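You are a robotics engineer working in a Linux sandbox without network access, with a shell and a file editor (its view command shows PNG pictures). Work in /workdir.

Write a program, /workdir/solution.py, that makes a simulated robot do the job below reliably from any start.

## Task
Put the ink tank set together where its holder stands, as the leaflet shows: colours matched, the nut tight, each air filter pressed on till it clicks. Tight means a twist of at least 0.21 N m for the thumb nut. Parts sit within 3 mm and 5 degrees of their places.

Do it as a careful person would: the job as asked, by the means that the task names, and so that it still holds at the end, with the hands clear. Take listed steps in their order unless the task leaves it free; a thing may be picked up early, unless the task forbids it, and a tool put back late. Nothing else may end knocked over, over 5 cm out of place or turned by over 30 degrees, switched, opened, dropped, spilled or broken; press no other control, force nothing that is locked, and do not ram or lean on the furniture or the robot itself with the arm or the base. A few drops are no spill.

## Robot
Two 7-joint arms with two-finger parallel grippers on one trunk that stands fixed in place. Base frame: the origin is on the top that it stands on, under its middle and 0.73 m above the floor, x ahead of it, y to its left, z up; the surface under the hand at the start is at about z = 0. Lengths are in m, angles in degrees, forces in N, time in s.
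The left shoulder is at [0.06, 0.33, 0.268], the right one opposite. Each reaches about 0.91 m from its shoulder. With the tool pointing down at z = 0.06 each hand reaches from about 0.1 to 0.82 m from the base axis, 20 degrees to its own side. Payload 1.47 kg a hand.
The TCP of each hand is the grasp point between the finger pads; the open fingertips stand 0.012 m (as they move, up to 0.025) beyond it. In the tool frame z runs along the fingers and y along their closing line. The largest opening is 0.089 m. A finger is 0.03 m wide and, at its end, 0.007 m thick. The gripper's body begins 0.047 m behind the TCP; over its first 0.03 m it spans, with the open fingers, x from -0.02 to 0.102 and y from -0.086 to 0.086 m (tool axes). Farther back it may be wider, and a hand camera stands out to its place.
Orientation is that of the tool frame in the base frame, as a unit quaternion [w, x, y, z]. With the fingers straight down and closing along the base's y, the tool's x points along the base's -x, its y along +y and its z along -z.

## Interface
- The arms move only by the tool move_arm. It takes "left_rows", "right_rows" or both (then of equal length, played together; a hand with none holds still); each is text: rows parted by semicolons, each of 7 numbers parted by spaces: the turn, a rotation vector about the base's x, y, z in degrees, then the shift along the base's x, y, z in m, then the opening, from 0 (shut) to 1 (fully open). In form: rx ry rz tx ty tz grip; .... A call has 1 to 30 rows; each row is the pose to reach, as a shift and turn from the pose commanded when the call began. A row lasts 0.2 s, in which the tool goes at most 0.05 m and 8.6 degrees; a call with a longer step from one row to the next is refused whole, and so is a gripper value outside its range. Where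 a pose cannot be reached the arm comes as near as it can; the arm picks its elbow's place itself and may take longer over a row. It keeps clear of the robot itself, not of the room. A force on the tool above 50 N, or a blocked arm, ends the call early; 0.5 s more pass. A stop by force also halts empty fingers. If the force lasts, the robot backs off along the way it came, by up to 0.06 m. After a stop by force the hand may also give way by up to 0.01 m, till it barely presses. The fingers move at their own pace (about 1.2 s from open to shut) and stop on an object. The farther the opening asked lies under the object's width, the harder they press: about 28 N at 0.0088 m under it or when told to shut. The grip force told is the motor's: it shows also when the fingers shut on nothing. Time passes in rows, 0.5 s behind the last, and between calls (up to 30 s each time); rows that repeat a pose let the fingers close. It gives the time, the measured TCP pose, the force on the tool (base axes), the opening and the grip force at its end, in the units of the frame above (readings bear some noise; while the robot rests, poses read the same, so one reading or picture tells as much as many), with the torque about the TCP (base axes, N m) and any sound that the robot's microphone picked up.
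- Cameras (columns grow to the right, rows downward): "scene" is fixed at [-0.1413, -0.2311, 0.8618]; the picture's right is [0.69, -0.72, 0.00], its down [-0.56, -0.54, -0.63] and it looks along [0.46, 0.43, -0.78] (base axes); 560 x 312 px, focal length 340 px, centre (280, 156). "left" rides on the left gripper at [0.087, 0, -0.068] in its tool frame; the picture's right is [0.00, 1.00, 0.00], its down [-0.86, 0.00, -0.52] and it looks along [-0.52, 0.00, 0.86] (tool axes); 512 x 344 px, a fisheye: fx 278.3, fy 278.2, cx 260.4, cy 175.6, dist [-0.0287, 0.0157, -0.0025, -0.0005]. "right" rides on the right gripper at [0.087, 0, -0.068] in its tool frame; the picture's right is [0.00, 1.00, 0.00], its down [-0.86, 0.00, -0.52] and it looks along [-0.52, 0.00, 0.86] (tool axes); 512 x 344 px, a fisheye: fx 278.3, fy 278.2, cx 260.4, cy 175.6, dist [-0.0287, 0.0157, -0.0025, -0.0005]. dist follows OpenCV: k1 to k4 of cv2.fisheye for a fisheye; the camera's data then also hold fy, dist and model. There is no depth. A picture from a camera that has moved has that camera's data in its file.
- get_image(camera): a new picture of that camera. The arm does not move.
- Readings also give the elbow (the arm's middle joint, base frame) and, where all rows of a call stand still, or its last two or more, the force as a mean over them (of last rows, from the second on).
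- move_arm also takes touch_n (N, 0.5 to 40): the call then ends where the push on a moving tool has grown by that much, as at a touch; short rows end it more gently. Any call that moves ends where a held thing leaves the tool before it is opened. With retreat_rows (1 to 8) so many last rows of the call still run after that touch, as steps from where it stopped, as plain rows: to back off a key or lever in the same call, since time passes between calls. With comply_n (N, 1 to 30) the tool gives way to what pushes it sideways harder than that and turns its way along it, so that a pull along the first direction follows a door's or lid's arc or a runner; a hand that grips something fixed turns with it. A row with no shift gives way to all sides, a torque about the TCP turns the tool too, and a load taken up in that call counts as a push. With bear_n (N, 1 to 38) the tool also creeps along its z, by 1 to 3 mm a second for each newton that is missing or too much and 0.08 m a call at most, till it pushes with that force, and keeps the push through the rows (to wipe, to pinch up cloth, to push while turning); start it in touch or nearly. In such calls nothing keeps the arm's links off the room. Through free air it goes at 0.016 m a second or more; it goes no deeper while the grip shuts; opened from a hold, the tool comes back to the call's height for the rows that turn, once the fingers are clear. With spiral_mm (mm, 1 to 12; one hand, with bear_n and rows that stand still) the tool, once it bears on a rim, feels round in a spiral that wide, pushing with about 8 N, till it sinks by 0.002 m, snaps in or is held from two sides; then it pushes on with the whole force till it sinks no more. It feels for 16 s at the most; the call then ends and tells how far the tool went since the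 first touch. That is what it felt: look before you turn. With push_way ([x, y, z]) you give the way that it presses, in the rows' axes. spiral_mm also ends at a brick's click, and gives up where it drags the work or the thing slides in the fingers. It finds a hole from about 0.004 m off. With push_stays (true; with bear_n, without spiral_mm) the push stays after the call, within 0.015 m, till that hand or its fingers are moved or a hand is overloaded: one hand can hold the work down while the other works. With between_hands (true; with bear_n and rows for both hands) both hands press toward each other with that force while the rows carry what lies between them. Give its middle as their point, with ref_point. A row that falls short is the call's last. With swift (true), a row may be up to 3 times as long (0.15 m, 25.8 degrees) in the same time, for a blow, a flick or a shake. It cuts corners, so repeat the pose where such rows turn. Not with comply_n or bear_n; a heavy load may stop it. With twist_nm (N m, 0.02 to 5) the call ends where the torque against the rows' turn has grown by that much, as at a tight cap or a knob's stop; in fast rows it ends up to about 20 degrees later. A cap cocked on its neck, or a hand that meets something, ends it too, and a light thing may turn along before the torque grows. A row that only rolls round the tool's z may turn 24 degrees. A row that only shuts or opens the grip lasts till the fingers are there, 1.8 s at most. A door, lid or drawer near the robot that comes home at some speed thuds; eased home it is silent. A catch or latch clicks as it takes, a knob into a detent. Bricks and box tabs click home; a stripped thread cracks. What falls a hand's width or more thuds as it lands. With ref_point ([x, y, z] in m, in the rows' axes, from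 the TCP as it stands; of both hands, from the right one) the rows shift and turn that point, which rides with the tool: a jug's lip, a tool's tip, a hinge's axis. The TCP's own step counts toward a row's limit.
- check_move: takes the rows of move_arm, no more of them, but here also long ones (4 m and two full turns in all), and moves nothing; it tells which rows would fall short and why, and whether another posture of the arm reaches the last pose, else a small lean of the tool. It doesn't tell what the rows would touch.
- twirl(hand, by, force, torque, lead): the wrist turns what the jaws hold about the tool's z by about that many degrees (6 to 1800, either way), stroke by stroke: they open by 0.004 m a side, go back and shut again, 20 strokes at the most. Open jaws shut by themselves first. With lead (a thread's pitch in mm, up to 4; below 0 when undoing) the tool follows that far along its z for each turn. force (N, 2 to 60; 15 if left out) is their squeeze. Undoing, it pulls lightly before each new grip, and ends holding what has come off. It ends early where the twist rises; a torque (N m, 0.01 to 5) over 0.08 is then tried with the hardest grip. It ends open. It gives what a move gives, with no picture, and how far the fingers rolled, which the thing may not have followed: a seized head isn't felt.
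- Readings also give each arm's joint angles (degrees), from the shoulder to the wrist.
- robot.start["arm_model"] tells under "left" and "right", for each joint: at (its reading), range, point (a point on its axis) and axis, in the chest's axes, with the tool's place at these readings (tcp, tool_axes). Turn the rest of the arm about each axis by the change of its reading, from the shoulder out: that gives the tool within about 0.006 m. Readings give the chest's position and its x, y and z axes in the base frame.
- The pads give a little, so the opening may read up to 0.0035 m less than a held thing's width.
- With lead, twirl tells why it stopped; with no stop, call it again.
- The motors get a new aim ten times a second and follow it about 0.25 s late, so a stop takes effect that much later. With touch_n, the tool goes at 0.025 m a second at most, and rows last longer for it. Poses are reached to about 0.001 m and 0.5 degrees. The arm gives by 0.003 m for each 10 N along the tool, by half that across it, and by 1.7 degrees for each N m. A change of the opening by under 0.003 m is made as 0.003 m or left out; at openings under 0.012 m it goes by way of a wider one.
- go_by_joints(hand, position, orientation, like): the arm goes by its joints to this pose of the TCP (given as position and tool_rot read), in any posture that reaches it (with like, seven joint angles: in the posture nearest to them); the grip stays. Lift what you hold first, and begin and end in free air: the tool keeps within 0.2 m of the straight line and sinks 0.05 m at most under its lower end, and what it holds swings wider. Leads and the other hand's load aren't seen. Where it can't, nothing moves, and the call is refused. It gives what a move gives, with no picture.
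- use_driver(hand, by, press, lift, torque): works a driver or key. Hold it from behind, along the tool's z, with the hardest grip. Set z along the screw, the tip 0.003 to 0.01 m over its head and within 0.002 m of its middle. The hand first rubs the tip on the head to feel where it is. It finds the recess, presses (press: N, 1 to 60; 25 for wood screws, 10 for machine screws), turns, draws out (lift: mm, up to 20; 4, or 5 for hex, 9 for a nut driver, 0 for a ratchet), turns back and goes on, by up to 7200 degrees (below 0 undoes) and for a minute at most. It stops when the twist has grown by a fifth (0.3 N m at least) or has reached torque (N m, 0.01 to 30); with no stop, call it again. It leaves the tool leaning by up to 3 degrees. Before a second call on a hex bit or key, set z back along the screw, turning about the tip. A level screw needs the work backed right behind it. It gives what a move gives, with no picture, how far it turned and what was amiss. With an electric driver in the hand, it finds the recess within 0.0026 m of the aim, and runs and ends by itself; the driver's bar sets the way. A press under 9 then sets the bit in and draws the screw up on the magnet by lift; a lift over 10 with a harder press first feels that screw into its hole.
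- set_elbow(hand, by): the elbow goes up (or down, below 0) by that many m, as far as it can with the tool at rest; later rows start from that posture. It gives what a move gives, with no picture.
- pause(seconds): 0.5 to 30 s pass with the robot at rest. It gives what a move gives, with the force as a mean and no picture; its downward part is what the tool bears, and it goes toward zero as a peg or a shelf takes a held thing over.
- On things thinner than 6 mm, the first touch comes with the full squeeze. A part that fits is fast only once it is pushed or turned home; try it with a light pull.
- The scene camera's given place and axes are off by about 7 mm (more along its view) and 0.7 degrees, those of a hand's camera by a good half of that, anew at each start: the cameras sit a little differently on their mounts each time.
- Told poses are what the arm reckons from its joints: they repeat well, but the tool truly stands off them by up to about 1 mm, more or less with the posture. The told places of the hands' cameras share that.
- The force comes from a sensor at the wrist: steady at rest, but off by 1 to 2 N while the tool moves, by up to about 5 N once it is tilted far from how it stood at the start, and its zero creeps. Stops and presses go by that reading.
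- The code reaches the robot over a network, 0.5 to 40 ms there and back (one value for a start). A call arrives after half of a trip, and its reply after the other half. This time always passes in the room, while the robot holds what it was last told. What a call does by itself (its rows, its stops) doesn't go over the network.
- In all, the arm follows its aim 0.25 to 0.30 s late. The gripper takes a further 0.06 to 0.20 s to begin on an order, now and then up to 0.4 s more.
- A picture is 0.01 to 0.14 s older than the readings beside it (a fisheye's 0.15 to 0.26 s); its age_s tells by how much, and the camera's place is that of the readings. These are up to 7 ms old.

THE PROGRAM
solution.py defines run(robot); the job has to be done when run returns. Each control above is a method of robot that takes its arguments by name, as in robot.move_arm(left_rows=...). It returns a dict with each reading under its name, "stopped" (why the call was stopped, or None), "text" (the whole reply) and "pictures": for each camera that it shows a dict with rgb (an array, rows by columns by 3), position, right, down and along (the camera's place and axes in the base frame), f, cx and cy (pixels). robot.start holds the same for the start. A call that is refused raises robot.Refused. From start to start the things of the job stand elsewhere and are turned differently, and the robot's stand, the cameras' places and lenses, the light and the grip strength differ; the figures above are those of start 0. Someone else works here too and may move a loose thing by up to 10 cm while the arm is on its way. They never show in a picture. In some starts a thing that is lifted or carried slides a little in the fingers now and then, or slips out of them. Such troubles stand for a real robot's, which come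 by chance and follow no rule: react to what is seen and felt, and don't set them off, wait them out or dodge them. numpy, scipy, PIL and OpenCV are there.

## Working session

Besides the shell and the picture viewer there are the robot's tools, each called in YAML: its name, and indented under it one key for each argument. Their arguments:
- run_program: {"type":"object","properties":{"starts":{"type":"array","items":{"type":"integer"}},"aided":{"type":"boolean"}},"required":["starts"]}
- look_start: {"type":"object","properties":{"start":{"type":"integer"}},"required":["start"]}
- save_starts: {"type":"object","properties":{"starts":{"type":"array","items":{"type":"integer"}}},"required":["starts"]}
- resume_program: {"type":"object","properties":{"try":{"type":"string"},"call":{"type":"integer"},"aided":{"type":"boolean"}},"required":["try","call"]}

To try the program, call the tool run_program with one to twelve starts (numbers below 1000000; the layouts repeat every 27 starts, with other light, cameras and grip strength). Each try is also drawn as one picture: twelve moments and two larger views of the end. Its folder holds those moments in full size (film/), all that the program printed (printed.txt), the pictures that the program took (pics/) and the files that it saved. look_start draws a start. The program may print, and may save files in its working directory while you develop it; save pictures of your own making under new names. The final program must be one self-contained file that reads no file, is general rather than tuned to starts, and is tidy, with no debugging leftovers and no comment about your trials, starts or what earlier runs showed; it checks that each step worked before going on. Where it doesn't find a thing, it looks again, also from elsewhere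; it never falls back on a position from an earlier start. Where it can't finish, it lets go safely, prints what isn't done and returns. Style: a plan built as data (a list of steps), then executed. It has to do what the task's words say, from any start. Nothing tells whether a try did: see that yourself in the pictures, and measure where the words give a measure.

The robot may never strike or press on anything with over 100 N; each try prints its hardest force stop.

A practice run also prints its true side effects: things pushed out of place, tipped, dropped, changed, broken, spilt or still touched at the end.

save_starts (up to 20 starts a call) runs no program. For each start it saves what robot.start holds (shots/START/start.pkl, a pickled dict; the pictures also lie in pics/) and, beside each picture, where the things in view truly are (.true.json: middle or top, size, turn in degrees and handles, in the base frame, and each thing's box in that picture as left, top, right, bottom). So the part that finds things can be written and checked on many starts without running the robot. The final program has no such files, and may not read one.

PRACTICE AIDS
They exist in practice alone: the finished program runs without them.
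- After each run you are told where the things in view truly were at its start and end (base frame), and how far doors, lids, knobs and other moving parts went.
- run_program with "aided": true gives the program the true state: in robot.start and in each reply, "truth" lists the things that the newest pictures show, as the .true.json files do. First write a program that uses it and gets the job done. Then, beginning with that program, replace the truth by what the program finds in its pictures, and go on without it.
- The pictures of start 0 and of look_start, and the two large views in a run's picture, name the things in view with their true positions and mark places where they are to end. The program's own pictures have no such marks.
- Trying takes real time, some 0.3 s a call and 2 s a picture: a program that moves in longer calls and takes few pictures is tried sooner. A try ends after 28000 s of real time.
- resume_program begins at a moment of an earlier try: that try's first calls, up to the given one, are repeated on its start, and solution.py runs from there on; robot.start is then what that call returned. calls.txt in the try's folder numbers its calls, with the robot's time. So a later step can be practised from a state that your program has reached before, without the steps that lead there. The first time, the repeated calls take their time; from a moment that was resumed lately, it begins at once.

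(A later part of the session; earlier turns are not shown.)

```bash
cd /workdir/dev; cat devlib.py t_find.py tf.sh show.py; echo ------; cat x1.py; echo -----; cat x2.py
```

```text
from core import *
import pickle,json
from PIL import Image
np.set_printoptions(precision=4,suppress=True,linewidth=200)
def truth(s): return {t['name']:t for t in json.load(open(f'/workdir/shots/{s%27}/pics/000_scene.true.json'))['things']}
def toolof(r,h):
    w,x,y,z=r[h+'_tool_rot']; return pose(Rotation.from_quat([x,y,z,w]).as_matrix(),r[h+'_position'])
def whiten(lens,views):
    px=[]
    for v in views:
        u,w=np.meshgrid(np.arange(0,512,3),np.arange(0,220,3))
        g=v.on_level(u,w,0.0)
        ok=(g[...,0]>0.08)&(g[...,0]<0.5)&(g[...,1]>-0.3)&(g[...,1]<0.7)
        px.append(v.raw[w[ok],u[ok]])
    px=np.vstack(px).astype(float); lum=px.sum(1)
    level=np.percentile(lum,92)
    top=px[(lum>np.percentile(lum,80))&(px.max(1)<250)]
    c=np.median(top/top.sum(1,keepdims=True),0)
    lens.white=c*level
def loadviews(f):
    L=pickle.load(open(f,'rb')); lens={}; V=[]
    for e in L:
        h=e['cam']
        if h not in lens: lens[h]=Lens(e['pic'])
        v=View(e['pic'],lens[h],toolof(e['read'],h),e['read'][h+'_opening']); v.hand=h; v.tag=e['tag']; V.append(v)
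    for h in lens:
        vs=[v for v in V if v.hand==h]
        whiten(lens[h],[v for v in vs if v.tag=='survey'] or vs)
        for v in vs: v.develop()
    return V,lens
def draw(v,items,scale=3,crop=None,matches=()):
    im=np.uint8(np.clip(v.raw/v.lens.white*230,0,255))
    im=cv2.resize(im,None,fx=scale,fy=scale,interpolation=cv2.INTER_CUBIC)
    for sh,at in items:
        p=v.borders(sh,at)[0]
        for u in v.project(apply(at,p)) if len(p) else []:
            cv2.circle(im,tuple(np.int32((u+0.5)*scale)),1,(255,0,0),-1)
    for m in matches:
        for u in m.target: cv2.circle(im,tuple(np.int32((u+0.5)*scale)),1,(0,255,0),-1)
    if crop is not None:
        c,(w,h)=crop; u=np.int32((v.project(np.array(c))+.5)*scale)
        u=np.clip(u,-2000,3000); M=np.float32([[1,0,w/2-u[0]],[0,1,h/2-u[1]]]); im=cv2.warpAffine(im,M,(w,h))
    return im
def sheet(ims,n,f):
    h=max(i.shape[0] for i in ims); w=max(i.shape[1] for i in ims)
    W=np.zeros((h*-(-len(ims)//n),w*n,3),np.uint8)
    for k,i in enumerate(ims): W[h*(k//n):h*(k//n)+i.shape[0],w*(k%n):w*(k%n)+i.shape[1]]=i
    Image.fromarray(W).save(f)
def classmap(v):
    pal=np.array([[0,0,0],[0,255,255],[255,0,255],[255,255,0],[255,0,0],[200,200,200]],float)
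    im=np.tensordot(v.like[:6].transpose(1,2,0),pal,1)+v.like[BOARD][...,None]*[0,40,120]
    return np.uint8(np.clip(im,0,255))

import os
def truepose(t):
    """pose of an upright truth entry in my frames"""
    return pose(turn(Z,t['yaw']+90),[*t['centre'][:2],t['foot_top_z'][0]])
def calviews(s):
    errs=pickle.load(open('/workdir/dev/errs2.pkl','rb'))[0]
    V,lens=loadviews(f'/workdir/runs/006_start{s}/log.pkl')
    for h in lens:
        if (s,h) in errs: lens[h].error=np.array(errs[s,h])
    return V,lens
SETS=(0,4,7,8,11,13,14,15,16,17,24,26)
def mkthings():
    lying=(X,-X,Y,-Y)
    th=[Thing('tank holder',holder_shape(),WHITE,(Z,)),Thing('clamp bar',bar_shape(),METAL,(Z,),props=(0.012,0.0))]
    th+=[Thing(n+' ink tank',tank_shape(i),i,(Z,*lying)) for n,i in INKS.items()]
    th+=[Thing('thumb nut',nut_shape(),BLACK,(Z,X,-Z),True)]
    th+=[Thing(n+' air filter',filter_shape(i),i,(Z,X,-Z),True) for n,i in INKS.items()]
    return th
def compare(t,T):
    tr=T.get(t.name)
    if tr is None or t.at is None: return 'missing'
    off={'tank holder':[0.002,0,0.055]}.get(t.name,[0,0,.05] if 'ink' in t.name else [0,0,.005] if 'bar' in t.name else [0,0,.014] if 'nut' in t.name else [0,0,.0105])
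    d=(apply(t.at,off)-tr['centre'])*1000; tl=tilt_of(t.at)-tr['tilt']
    yaw=(heading(t.at[:3,0])-tr['yaw']-90+180)%360-180 if not t.is_round and tr['tilt']<45 else 0
    if 'bar' in t.name: yaw=(yaw+90)%180-90
    bad=np.abs(d).max()>2.5 or abs(tl)>5 or abs(yaw)>3
    return ('BAD ' if bad else '')+'d%s tilt %.0f(%+.0f) yaw%+.0f'%(d.round(1).tolist(),tr['tilt'],tl,yaw)
import sys,time; sys.path.insert(0,'/workdir/dev')
from devlib import *
verbose=len(sys.argv)>1 and len(sys.argv)<4
for s in map(int,sys.argv[1:]) if len(sys.argv)>1 else SETS:
    t0=time.time()
    V,lens=loadviews(f'/workdir/runs/006_start{s}/log.pkl'); T=truth(s)
    sv=[v for v in V if v.tag=='survey']
    for h in lens:
        balance(lens[h],[v for v in sv if v.hand==h])
    for v in V: v.develop()
    room=Room([(.06,.33,.268),(.06,-.33,.268)]); room.things=th=mkthings()
    room.find_board(sv); H=th[0]
    r=Search(room,H,sv).run(); H.at=pose(turn(Z,heading(r.at[:3,0])),(*r.at[:2,3],BOARD_TOP)); print(s,end=' ')
    for h in lens:
        fits=[]
        for flip in (0,180):
            lens[h].error=np.zeros(6)
            at,q=calibrate(lens[h],H.shape,H.at@shift(x=SPIGOT)@pose(turn(Z,flip))@shift(x=-SPIGOT),[v for v in V if v.hand==h and v.tag!='survey']); print('%.2f'%q,end=' '); fits.append((q,at,lens[h].error))
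        q,H.at,lens[h].error=max(fits,key=lambda f:f[0])
    print(compare(H,T),end=' ')
    H.shape=holder_shape([CYAN,MAGENTA,YELLOW,BLACK])
    room.find_board(V); b=room.board; print('board',(b[1][:2,3]*1000).round(1),(b[0].high[:2]*1000).round(1),'%.2f'%heading(b[1][:3,0]),'t %.1f'%(time.time()-t0))
    out=[]
    for t in th[1:]:
        t1=time.time(); r=Search(room,t,V).run(); t.at=r and r.at
        c=compare(t,T); line='   %-18s %s q %.2f sh %.2f t %.1f'%(t.name,c,r.quality if r else 0,r.share if r else 0,time.time()-t1)
        if verbose or c[0]!='d' or r.quality<.4 or r.share<.45: print(line)
        if 'bar' in t.name: room.fixtures['blocks']=Shape([box((-.025,.025),(y-.009,y+.009),(-.012,0),HIDDEN) for y in(-.057,.057)]),t.at
    pickle.dump(({h:(l.error,l.white) for h,l in lens.items()},[t.at for t in th]),open(f'/tmp/found{s}.pkl','wb'))
export OMP_NUM_THREADS=1 OPENBLAS_NUM_THREADS=1
cd /workdir/dev; sh mk.sh; (python3 t_find.py 0 4 7 8 11 13 > /tmp/o1 &  python3 t_find.py 14 15 16 17 24 26 > /tmp/o2; wait); cat /tmp/o1 /tmp/o2
import sys; sys.path.insert(0,'/workdir/dev')
from devlib import *
rows=[]
for a in sys.argv[1:]:
    s,name=a.split(':'); s=int(s)
    V,lens=loadviews(f'/workdir/runs/006_start{s}/log.pkl'); T=truth(s); L,ats=pickle.load(open(f'/tmp/found{s}.pkl','rb')); th=mkthings()
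    for h in lens: lens[h].error,lens[h].white=L[h]
    for v in V: v.develop()
    k=[i for i,t in enumerate(th) if all(w in t.name for w in name.split('_'))][0]; c=np.array(T[th[k].name]['centre']); sc=2 if 'tank' in name else 5
    W=[v for v in V if v.lens.shows(v.project(c),0)]; W.sort(key=lambda v:np.isfinite(v.cast(unit(c-v.camera[:3,3])[None],[])[1][0])*10+np.linalg.norm(c-v.camera[:3,3]))
    for mode in (0,1):
        for v in (W+W[-1:]*9)[:9]:
            if mode: raw,wh=v.raw,v.lens.white; v.raw=classmap(v)*(wh/230)
            rows.append(draw(v,[(th[k].shape,ats[k])] if not mode and ats[k] is not None else [],sc,(c,(170,150))))
            if mode: v.raw=raw
sheet(rows,9,'/tmp/a.png')
------
import pickle
LOG=[]
OUT=open('log.txt','w')
def say(*a): print(*a,file=OUT,flush=True)
np.set_printoptions(precision=4,suppress=True,linewidth=200)
class H:
    def __init__(s,robot,h):
        s.r,s.h=robot,h; s.ch=Chain(robot.start,h); s.lens=Lens(robot.start['pictures'][h]); s.g=1; s.read(robot.start)
    def read(s,o,tag=None):
        w,x,y,z=o[s.h+'_tool_rot']; s.T=pose(Rotation.from_quat([x,y,z,w]).as_matrix(),o[s.h+'_position']); s.op=o[s.h+'_opening']; s.o=o
        if tag:
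            extra={k:v for k,v in o.items() if not k.startswith(('left','right','chest','truth','pictures','text','clock'))}
            say(tag,'t',o['clock'],s.T[:3,3],'F',o[s.h+'_ft_force'],'M',o[s.h+'_wrist_torque'],'op',s.op,o[s.h+'_grip_force'],extra,[l for l in o['text'].split('\n') if not l.startswith(('left_','right_','chest','clock','left joints','right joints'))])
        return o
    def goj(s,T):
        q,ok=s.ch.inverse(T); x,y,z,w=Rotation.from_matrix(T[:3,:3]).as_quat()
        s.read(s.r.go_by_joints(hand=s.h,position=list(T[:3,3]),orientation=[w,x,y,z],like=list(q[0])))
    def move(s,T=None,g=None,step=0.02,hold=0,tag=None,**kw):
        T=s.T if T is None else T
        if g is not None: s.g=g
        rv=Rotation.from_matrix(T[:3,:3]@s.T[:3,:3].T).as_rotvec(degrees=True); d=T[:3,3]-s.T[:3,3]
        n=max(1,math.ceil(np.linalg.norm(d)/step),math.ceil(np.linalg.norm(rv)/6))
        fr=[(i+1)/n for i in range(n)]+[1]*hold
        return s.read(s.r.move_arm(**{s.h+'_rows':';'.join(' '.join('%.5f'%v for v in [*(rv*f),*(d*f),s.g]) for f in fr)},**kw),tag)
    def look(s,tag):
        o=s.read(s.r.pause(seconds=0.5)); p=s.r.get_image(camera=s.h)['pictures'][s.h]
        LOG.append(dict(cam=s.h,tag=tag,read={k:v for k,v in o.items() if k not in('pictures','truth')},pic=p,err=s.lens.error.copy())); pickle.dump(LOG,open('log.pkl','wb'))
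        return View(p,s.lens,s.T,s.op)
    def polar(s,az,r,z):
        c=s.ch.shoulder; return tool_down([c[0]+r*math.cos(math.radians(az)),c[1]+r*math.sin(math.radians(az)),z],az)
    def side(s,at,sides):
        Ts=[tool_down(at,a) for a in sides]; q,ok=s.ch.inverse(np.array(Ts)); return Ts[np.argmin(np.abs(q[:,6])+1000*~ok)]
REST=[.01,.01,.0005,.002,.002,.2]
def run(robot):
    L,R=H(robot,'left'),H(robot,'right')
    T={t['name']:t for t in robot.start['truth']}
    def tp(n): t=T[n]; return pose(turn(Z,t['yaw']+90),[*t['centre'][:2],t['foot_top_z'][0]])
    hs=holder_shape([CYAN,MAGENTA,YELLOW,BLACK]); H0=shift(0.26,0.175,0.009)
    def calib(A,sides):
        A.move(g=0.25); vs=[]
        for side,lean in sides:
            A.goj(tool_down([0.265,0.175,0.18],side,lean)@shift(0,0,0)); vs.append(A.look('cal'))
        px=np.vstack([v.raw[:200].reshape(-1,3) for v in vs]).astype(float); lum=px.sum(1); top=px[(lum>np.percentile(lum,85))&(px.max(1)<250)]
        A.lens.white=np.median(top/top.sum(1,keepdims=True),0)*np.percentile(lum,94)
        for v in vs: v.develop()
        at,q=calibrate(A.lens,hs,H0,vs); say('calib',A.h,A.lens.error*1000,at[:3,3],heading(at[:3,0]),q); return at
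    def pick(A,name,shape,sides,tipz,width,tag):
        at=tp(name); w=width+0.02
        G=lambda at,dz: A.side(apply(at,[0,0,tipz+finger_reach(width)+dz]),[heading(at[:3,0])+a for a in sides])
        A.goj(G(at,0.13)); A.move(G(at,0.08),g=w/0.0888,hold=3); v=A.look('pre '+name)
        at,q=refine(shape,at,[v],REST); say('pre',name,at[:3,3],heading(at[:3,0]),q)
        A.move(G(at,0.01)); A.move(G(at,0),tag='at'); A.move(g=0,tag='shut'); held=inv(A.T)@at
        A.move(shift(z=0.03)@A.T,step=0.01); A.move(shift(z=0.11)@A.T,tag='lifted'); return held
    def inhand(A,v,shape,held):
        at,q=refine(shape,A.T@held,[v],[.003,.001,.001,.01,.05,.01],axes=A.T[:3,:3]); d=inv(A.T)@at
        say(' inhand shift',(apply(d,shape.middle)-apply(held,shape.middle))*1000,'rot',Rotation.from_matrix(d[:3,:3]@held[:3,:3].T).as_rotvec(degrees=True),q); return d
    R.goj(R.polar(0,.35,.3))
    HL=calib(L,((90,0),(0,25),(-90,0),(-170,0)))
    placed=[]
    for (n,ink),y in zip(INKS.items(),POCKETS):
        sh=tank_shape(ink); held=pick(L,n+' ink tank',sh,(90,-90),0.052,0.05,n)
        goal=HL@shift(SPIGOT,y,POCKET_FLOOR)
        L.goj(shift(z=0.125)@goal@inv(held)); L.move(shift(z=0.036)@goal@inv(held)); v=L.look('hover '+n)
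        held=inhand(L,v,sh,held)
        h2,q=refine(hs,HL,[v],[.002,.002,.0003,.001,.001,.003],placed+[(sh,L.T@held)],reaches=(4,2.5,2)); say(' holder',(h2[:3,3]-HL[:3,3])*1000,heading(h2[:3,0]),q)
        goal=h2@shift(SPIGOT,y,POCKET_FLOOR)
        L.move(shift(z=0.032)@goal@inv(held),tag='over')
        L.move(shift(z=-0.004)@goal@inv(held),step=0.004,touch_n=6,tag='insert'); say(' height over floor',(L.T@held)[2,3]-goal[2,3])
        if (L.T@held)[2,3]-goal[2,3]>0.01:
            L.move(hold=3,bear_n=10,spiral_mm=4,tag='spiral'); say(' height over floor',(L.T@held)[2,3]-goal[2,3])
        L.move(g=0.062/0.0888,tag='open'); L.move(shift(z=0.05)@L.T); v=L.look('after '+n)
        at,q=refine(sh,goal,[v],[.002,.002,.003,.02,.02,.02],placed); say(' seated',(at[:3,3]-goal[:3,3])*1000,tilt_of(at),q)
        placed.append((sh,goal)); L.move(shift(z=0.09)@L.T)
    L.goj(L.polar(10,.35,.3)); L.goj(L.polar(55,.35,.3))
    R.goj(R.polar(50,.45,.3))
    HR=calib(R,((180,0),(90,25),(0,0),(-70,0)))
    sh=bar_shape(); held=pick(R,'clamp bar',sh,(90,-90),-0.004,0.028,'bar')
    goal=HR@shift(0,0,POCKET_FLOOR+LID_TOP)
    R.goj(shift(z=0.06)@goal@inv(held)); R.move(shift(z=0.03)@goal@inv(held)); v=R.look('hover bar'); held=inhand(R,v,sh,held)
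    R.move(shift(z=0.027)@goal@inv(held),tag='over')
    R.move(shift(z=-0.004)@goal@inv(held),step=0.003,touch_n=6,tag='insert'); say(' height',(R.T@held)[2,3]-goal[2,3])
    if (R.T@held)[2,3]-goal[2,3]>0.003:
        R.move(hold=3,bear_n=10,spiral_mm=4,tag='spiral'); say(' height',(R.T@held)[2,3]-goal[2,3])
    R.move(g=0.04/0.0888,tag='open'); R.move(shift(z=0.05)@R.T); v=R.look('after bar')
    at,q=refine(sh,goal,[v],[.002,.002,.003,.02,.02,.02]); say(' seated',(at[:3,3]-goal[:3,3])*1000,tilt_of(at),q)
    sh=nut_shape(); held=pick(R,'thumb nut',sh,(0,60,120,180,240,300),0.015,0.03,'nut')
    goal=HR@shift(0,0,STUD_TOP); G=lambda dz:tool_down(goal[:3,3]+dz*Z,90)@inv(pose(at=held[:3,3]))
    R.goj(G(0.04)); R.move(G(0.006)); v=R.look('hover nut'); held=inhand(R,v,sh,held)
    R.move(G(0.004),tag='over'); R.move(G(-0.015),step=0.002,touch_n=4,tag='touch'); say(' height over stud top',(R.T@held)[2,3]-goal[2,3])
    R.move(hold=3,bear_n=6,spiral_mm=3,tag='spiral'); say(' height over stud top',(R.T@held)[2,3]-goal[2,3])
    R.look('nut on')
    for k in range(4):
        o=R.read(robot.twirl(hand='right',by=1080,lead=1.0,torque=0.3,force=20),'twirl'); say(' height over stud top',(R.T@held)[2,3]-goal[2,3]); R.look('twirl')
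        if 'tight' in o['text'] or 'rose' in o['text'] or o['stopped']: break
    R.g=R.op/0.0888; R.move(shift(z=0.05)@R.T); R.look('after nut')
    for (n,ink),y in zip(INKS.items(),POCKETS):
        sh=filter_shape(ink); R.move(shift(z=0.05)@R.T); held=pick(R,n+' air filter',sh,(0,60,120,180,240,300),0.003,0.021,n)
        goal=HR@shift(0,y,POCKET_FLOOR+NIPPLE_TOP); G=lambda dz:tool_down(goal[:3,3]+dz*Z,90)@inv(pose(at=held[:3,3]))
        R.goj(G(0.05)); R.move(G(0.008)); v=R.look('hover '+n+' filter'); held=inhand(R,v,sh,held)
        R.move(G(0.003),tag='over'); R.move(G(-0.015),step=0.002,touch_n=4,tag='touch'); say(' height over nipple top',(R.T@held)[2,3]-goal[2,3])
        R.move(hold=3,bear_n=25,spiral_mm=3,tag='spiral'); say(' height over nipple top',(R.T@held)[2,3]-goal[2,3])
        v=R.look('pressed'); inhand(R,v,sh,held)
        R.move(g=0.032/0.0888,tag='open'); R.move(shift(z=0.05)@R.T); v=R.look('after '+n+' filter')
    R.move(shift(z=0.05)@R.T); R.goj(tool_down([0.24,0.175,0.2],180)); R.look('end')
-----
import pickle
OUT=open('log.txt','w')
def say(*a): print(*a,file=OUT,flush=True)
np.set_printoptions(precision=4,suppress=True,linewidth=200)
class H:
    def __init__(s,robot,h):
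        s.r,s.h=robot,h; s.g=1; s.read(robot.pause(seconds=0.5))
    def read(s,o,tag=None):
        w,x,y,z=o[s.h+'_tool_rot']; s.T=pose(Rotation.from_quat([x,y,z,w]).as_matrix(),o[s.h+'_position']); s.op=o[s.h+'_opening']; s.o=o
        if tag:
            say(tag,'t',o['clock'],s.T[:3,3],'%.1f'%heading(s.T[:3,0]),'F',o[s.h+'_ft_force'],'M',o[s.h+'_wrist_torque'],'op',s.op,o[s.h+'_grip_force'],(o['stopped'] or '')[:90],o.get('heard'),[l for l in o['text'].split('\n') if not l.startswith(('left_','right_','right joints','left joints','chest','clock','stop','heard'))])
        return o
    def move(s,T=None,g=None,step=0.02,hold=0,tag=None,deg=6,**kw):
        T=s.T if T is None else T
        if g is not None: s.g=g
        rv=Rotation.from_matrix(T[:3,:3]@s.T[:3,:3].T).as_rotvec(degrees=True); d=T[:3,3]-s.T[:3,3]
        n=max(1,math.ceil(np.linalg.norm(d)/step),math.ceil(np.linalg.norm(rv)/deg))
        fr=[(i+1)/n for i in range(n)]+[1]*hold
        return s.read(s.r.move_arm(**{s.h+'_rows':';'.join(' '.join('%.5f'%v for v in [*(rv*f),*(d*f),s.g]) for f in fr)},**kw),tag)

def run(robot):
    R=H(robot,'right'); R.g=0
    R.move(tool_down([0.32,0.1,0.2],180)); R.move(tool_down([0.32,0.1,0.2],90)); R.move(tool_down([0.2605,0.253,0.18],90),tag='there')
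    def rel(d,tag,hold=2,**kw):
        return R.read(robot.move_arm(right_rows=';'.join(['0 0 0 %.5f %.5f %.5f %.3f'%(*d,R.g)]*(1+hold)),**kw),tag)
    def push():
        tot=np.zeros(3); F=np.zeros(3)
        for k in range(20):
            d=np.array([0.0003*F[0],0.0003*F[1],-0.002]); tot+=d
            o=rel(d,'push %s'%(tot*1000)); F=np.array(o['right_ft_force'])
            if o.get('heard') or F[2]>40: break
        rel(-tot,'back')
    R.move(tool_down([0.2605,0.2529,0.162],90))
    R.move(tool_down([0.2605,0.2529,0.15],90),step=0.001,touch_n=3,tag='touch')
    push(); rel([0,0,0.02],'up')
    R.move(tool_down([0.2605,0.2112,0.175],90),g=0.032/0.0888,hold=3); R.move(tool_down([0.2605,0.2112,0.138],90),step=0.005,touch_n=5,tag='round'); R.move(g=0,tag='shut')
    push(); R.move(g=0.032/0.0888,tag='open'); rel([0,0,0.04],'up')
    R.move(tool_down([0.2605,0.0973,0.178],90),g=0); R.move(tool_down([0.2605,0.0973,0.162],90))
    R.move(tool_down([0.2605,0.0973,0.15],90),step=0.001,touch_n=3,tag='touch')
    try:
        rel([0,0,0],'bear+comply',hold=12,bear_n=36,comply_n=2)
    except robot.Refused as e: say(e)
    rel([0,0,0.045],'up')
    R.move(tool_down([0.2605,0.1752,0.18],90),g=0.045/0.0888,hold=5)
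    R.move(tool_down([0.2605,0.1752,0.147],90),step=0.005,touch_n=5,tag='at nut')
    R.move(g=0,tag='shut')
    R.move(R.T@pose(turn(Z,7)),deg=0.25,twist_nm=0.24,tag='twist')
    R.read(robot.pause(seconds=0.5),'rest')
    R.move(g=0.5,tag='open'); R.move(shift(z=0.04)@R.T)
```

View /workdir/start0/pics/000_scene.png

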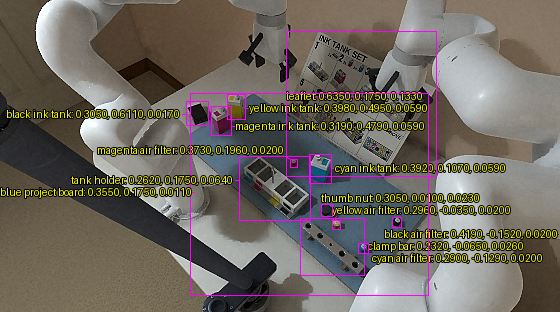

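```bash
cd /workdir; ls runs shots | head -100; python3 -c "
import json
d=json.load(open('shots/15/pics/000_scene.true.json'))
print(json.dumps(d)[:3000])
"
```

```text
runs:
003_start0
004_start0
005_start0
006_start0
006_start11
006_start13
006_start14
006_start15
006_start16
006_start17
006_start24
006_start26
006_start4
006_start7
006_start8
007_start3
007_start9
008_start9
009_start9
010_start9

shots:
0
1
10
11
12
13
14
15
16
17
18
19
2
20
21
22
23
24
25
26
3
4
5
6
7
8
9
{"time_s": 0.0, "things": [{"name": "cyan ink tank", "centre": [0.358, 0.115, 0.059], "size": [0.034, 0.05, 0.1], "yaw": 108.0, "tilt": 0, "foot_top_z": [0.009, 0.109], "box": [296, 162, 314, 194]}, {"name": "magenta ink tank", "centre": [0.304, 0.518, 0.059], "size": [0.034, 0.05, 0.1], "yaw": -49.0, "tilt": 0, "foot_top_z": [0.009, 0.109], "box": [198, 108, 214, 135]}, {"name": "yellow ink tank", "centre": [0.448, 0.446, 0.059], "size": [0.034, 0.05, 0.1], "yaw": 123.0, "tilt": 0, "foot_top_z": [0.009, 0.109], "box": [245, 96, 259, 125]}, {"name": "black ink tank", "centre": [0.168, 0.428, 0.056], "size": [0.034, 0.05, 0.1], "yaw": -56.0, "tilt": 17, "foot_top_z": [0.0, 0.113], "box": [182, 143, 202, 169]}, {"name": "clamp bar", "centre": [0.232, -0.065, 0.026], "size": [0.194, 0.028, 0.01], "yaw": -90.0, "tilt": 0, "foot_top_z": [0.021, 0.031], "box": [293, 223, 359, 282]}, {"name": "cyan air filter", "centre": [0.305, -0.115, 0.02], "size": [0.021, 0.021, 0.021], "yaw": 180.0, "tilt": 0, "foot_top_z": [0.009, 0.03], "box": [352, 241, 361, 252]}, {"name": "magenta air filter", "centre": [0.449, -0.046, 0.02], "size": [0.021, 0.021, 0.021], "yaw": 43.0, "tilt": 0, "foot_top_z": [0.009, 0.03], "box": [362, 194, 370, 203]}, {"name": "yellow air filter", "centre": [0.108, 0.108, 0.011], "size": [0.021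, 0.021, 0.021], "yaw": -91.0, "tilt": 0, "foot_top_z": [0.0, 0.021], "box": [239, 237, 247, 247]}, {"name": "black air filter", "centre": [0.338, -0.157, 0.02], "size": [0.021, 0.021, 0.021], "yaw": 125.0, "tilt": 0, "foot_top_z": [0.009, 0.03], "box": [372, 244, 382, 254]}, {"name": "thumb nut", "centre": [0.104, 0.026, 0.014], "size": [0.03, 0.03, 0.028], "yaw": -23.0, "tilt": 0, "foot_top_z": [0.0, 0.028], "box": [257, 255, 269, 267]}, {"name": "blue project board", "centre": [0.355, 0.175, 0.011], "size": [0.74, 0.34, 0.021], "yaw": -90.0, "tilt": 0, "foot_top_z": [0.0, 0.021], "box": [182, 101, 425, 305]}, {"name": "tank holder", "centre": [0.262, 0.175, 0.064], "size": [0.212, 0.088, 0.11], "yaw": -90.0, "tilt": 0, "foot_top_z": [0.009, 0.12], "box": [233, 160, 304, 224]}, {"name": "leaflet", "centre": [0.635, 0.175, 0.133], "size": [0.42, 0.193, 0.265], "yaw": -90.0, "tilt": 0, "foot_top_z": [0.0, 0.265], "box": [282, 37, 406, 182]}]}
```

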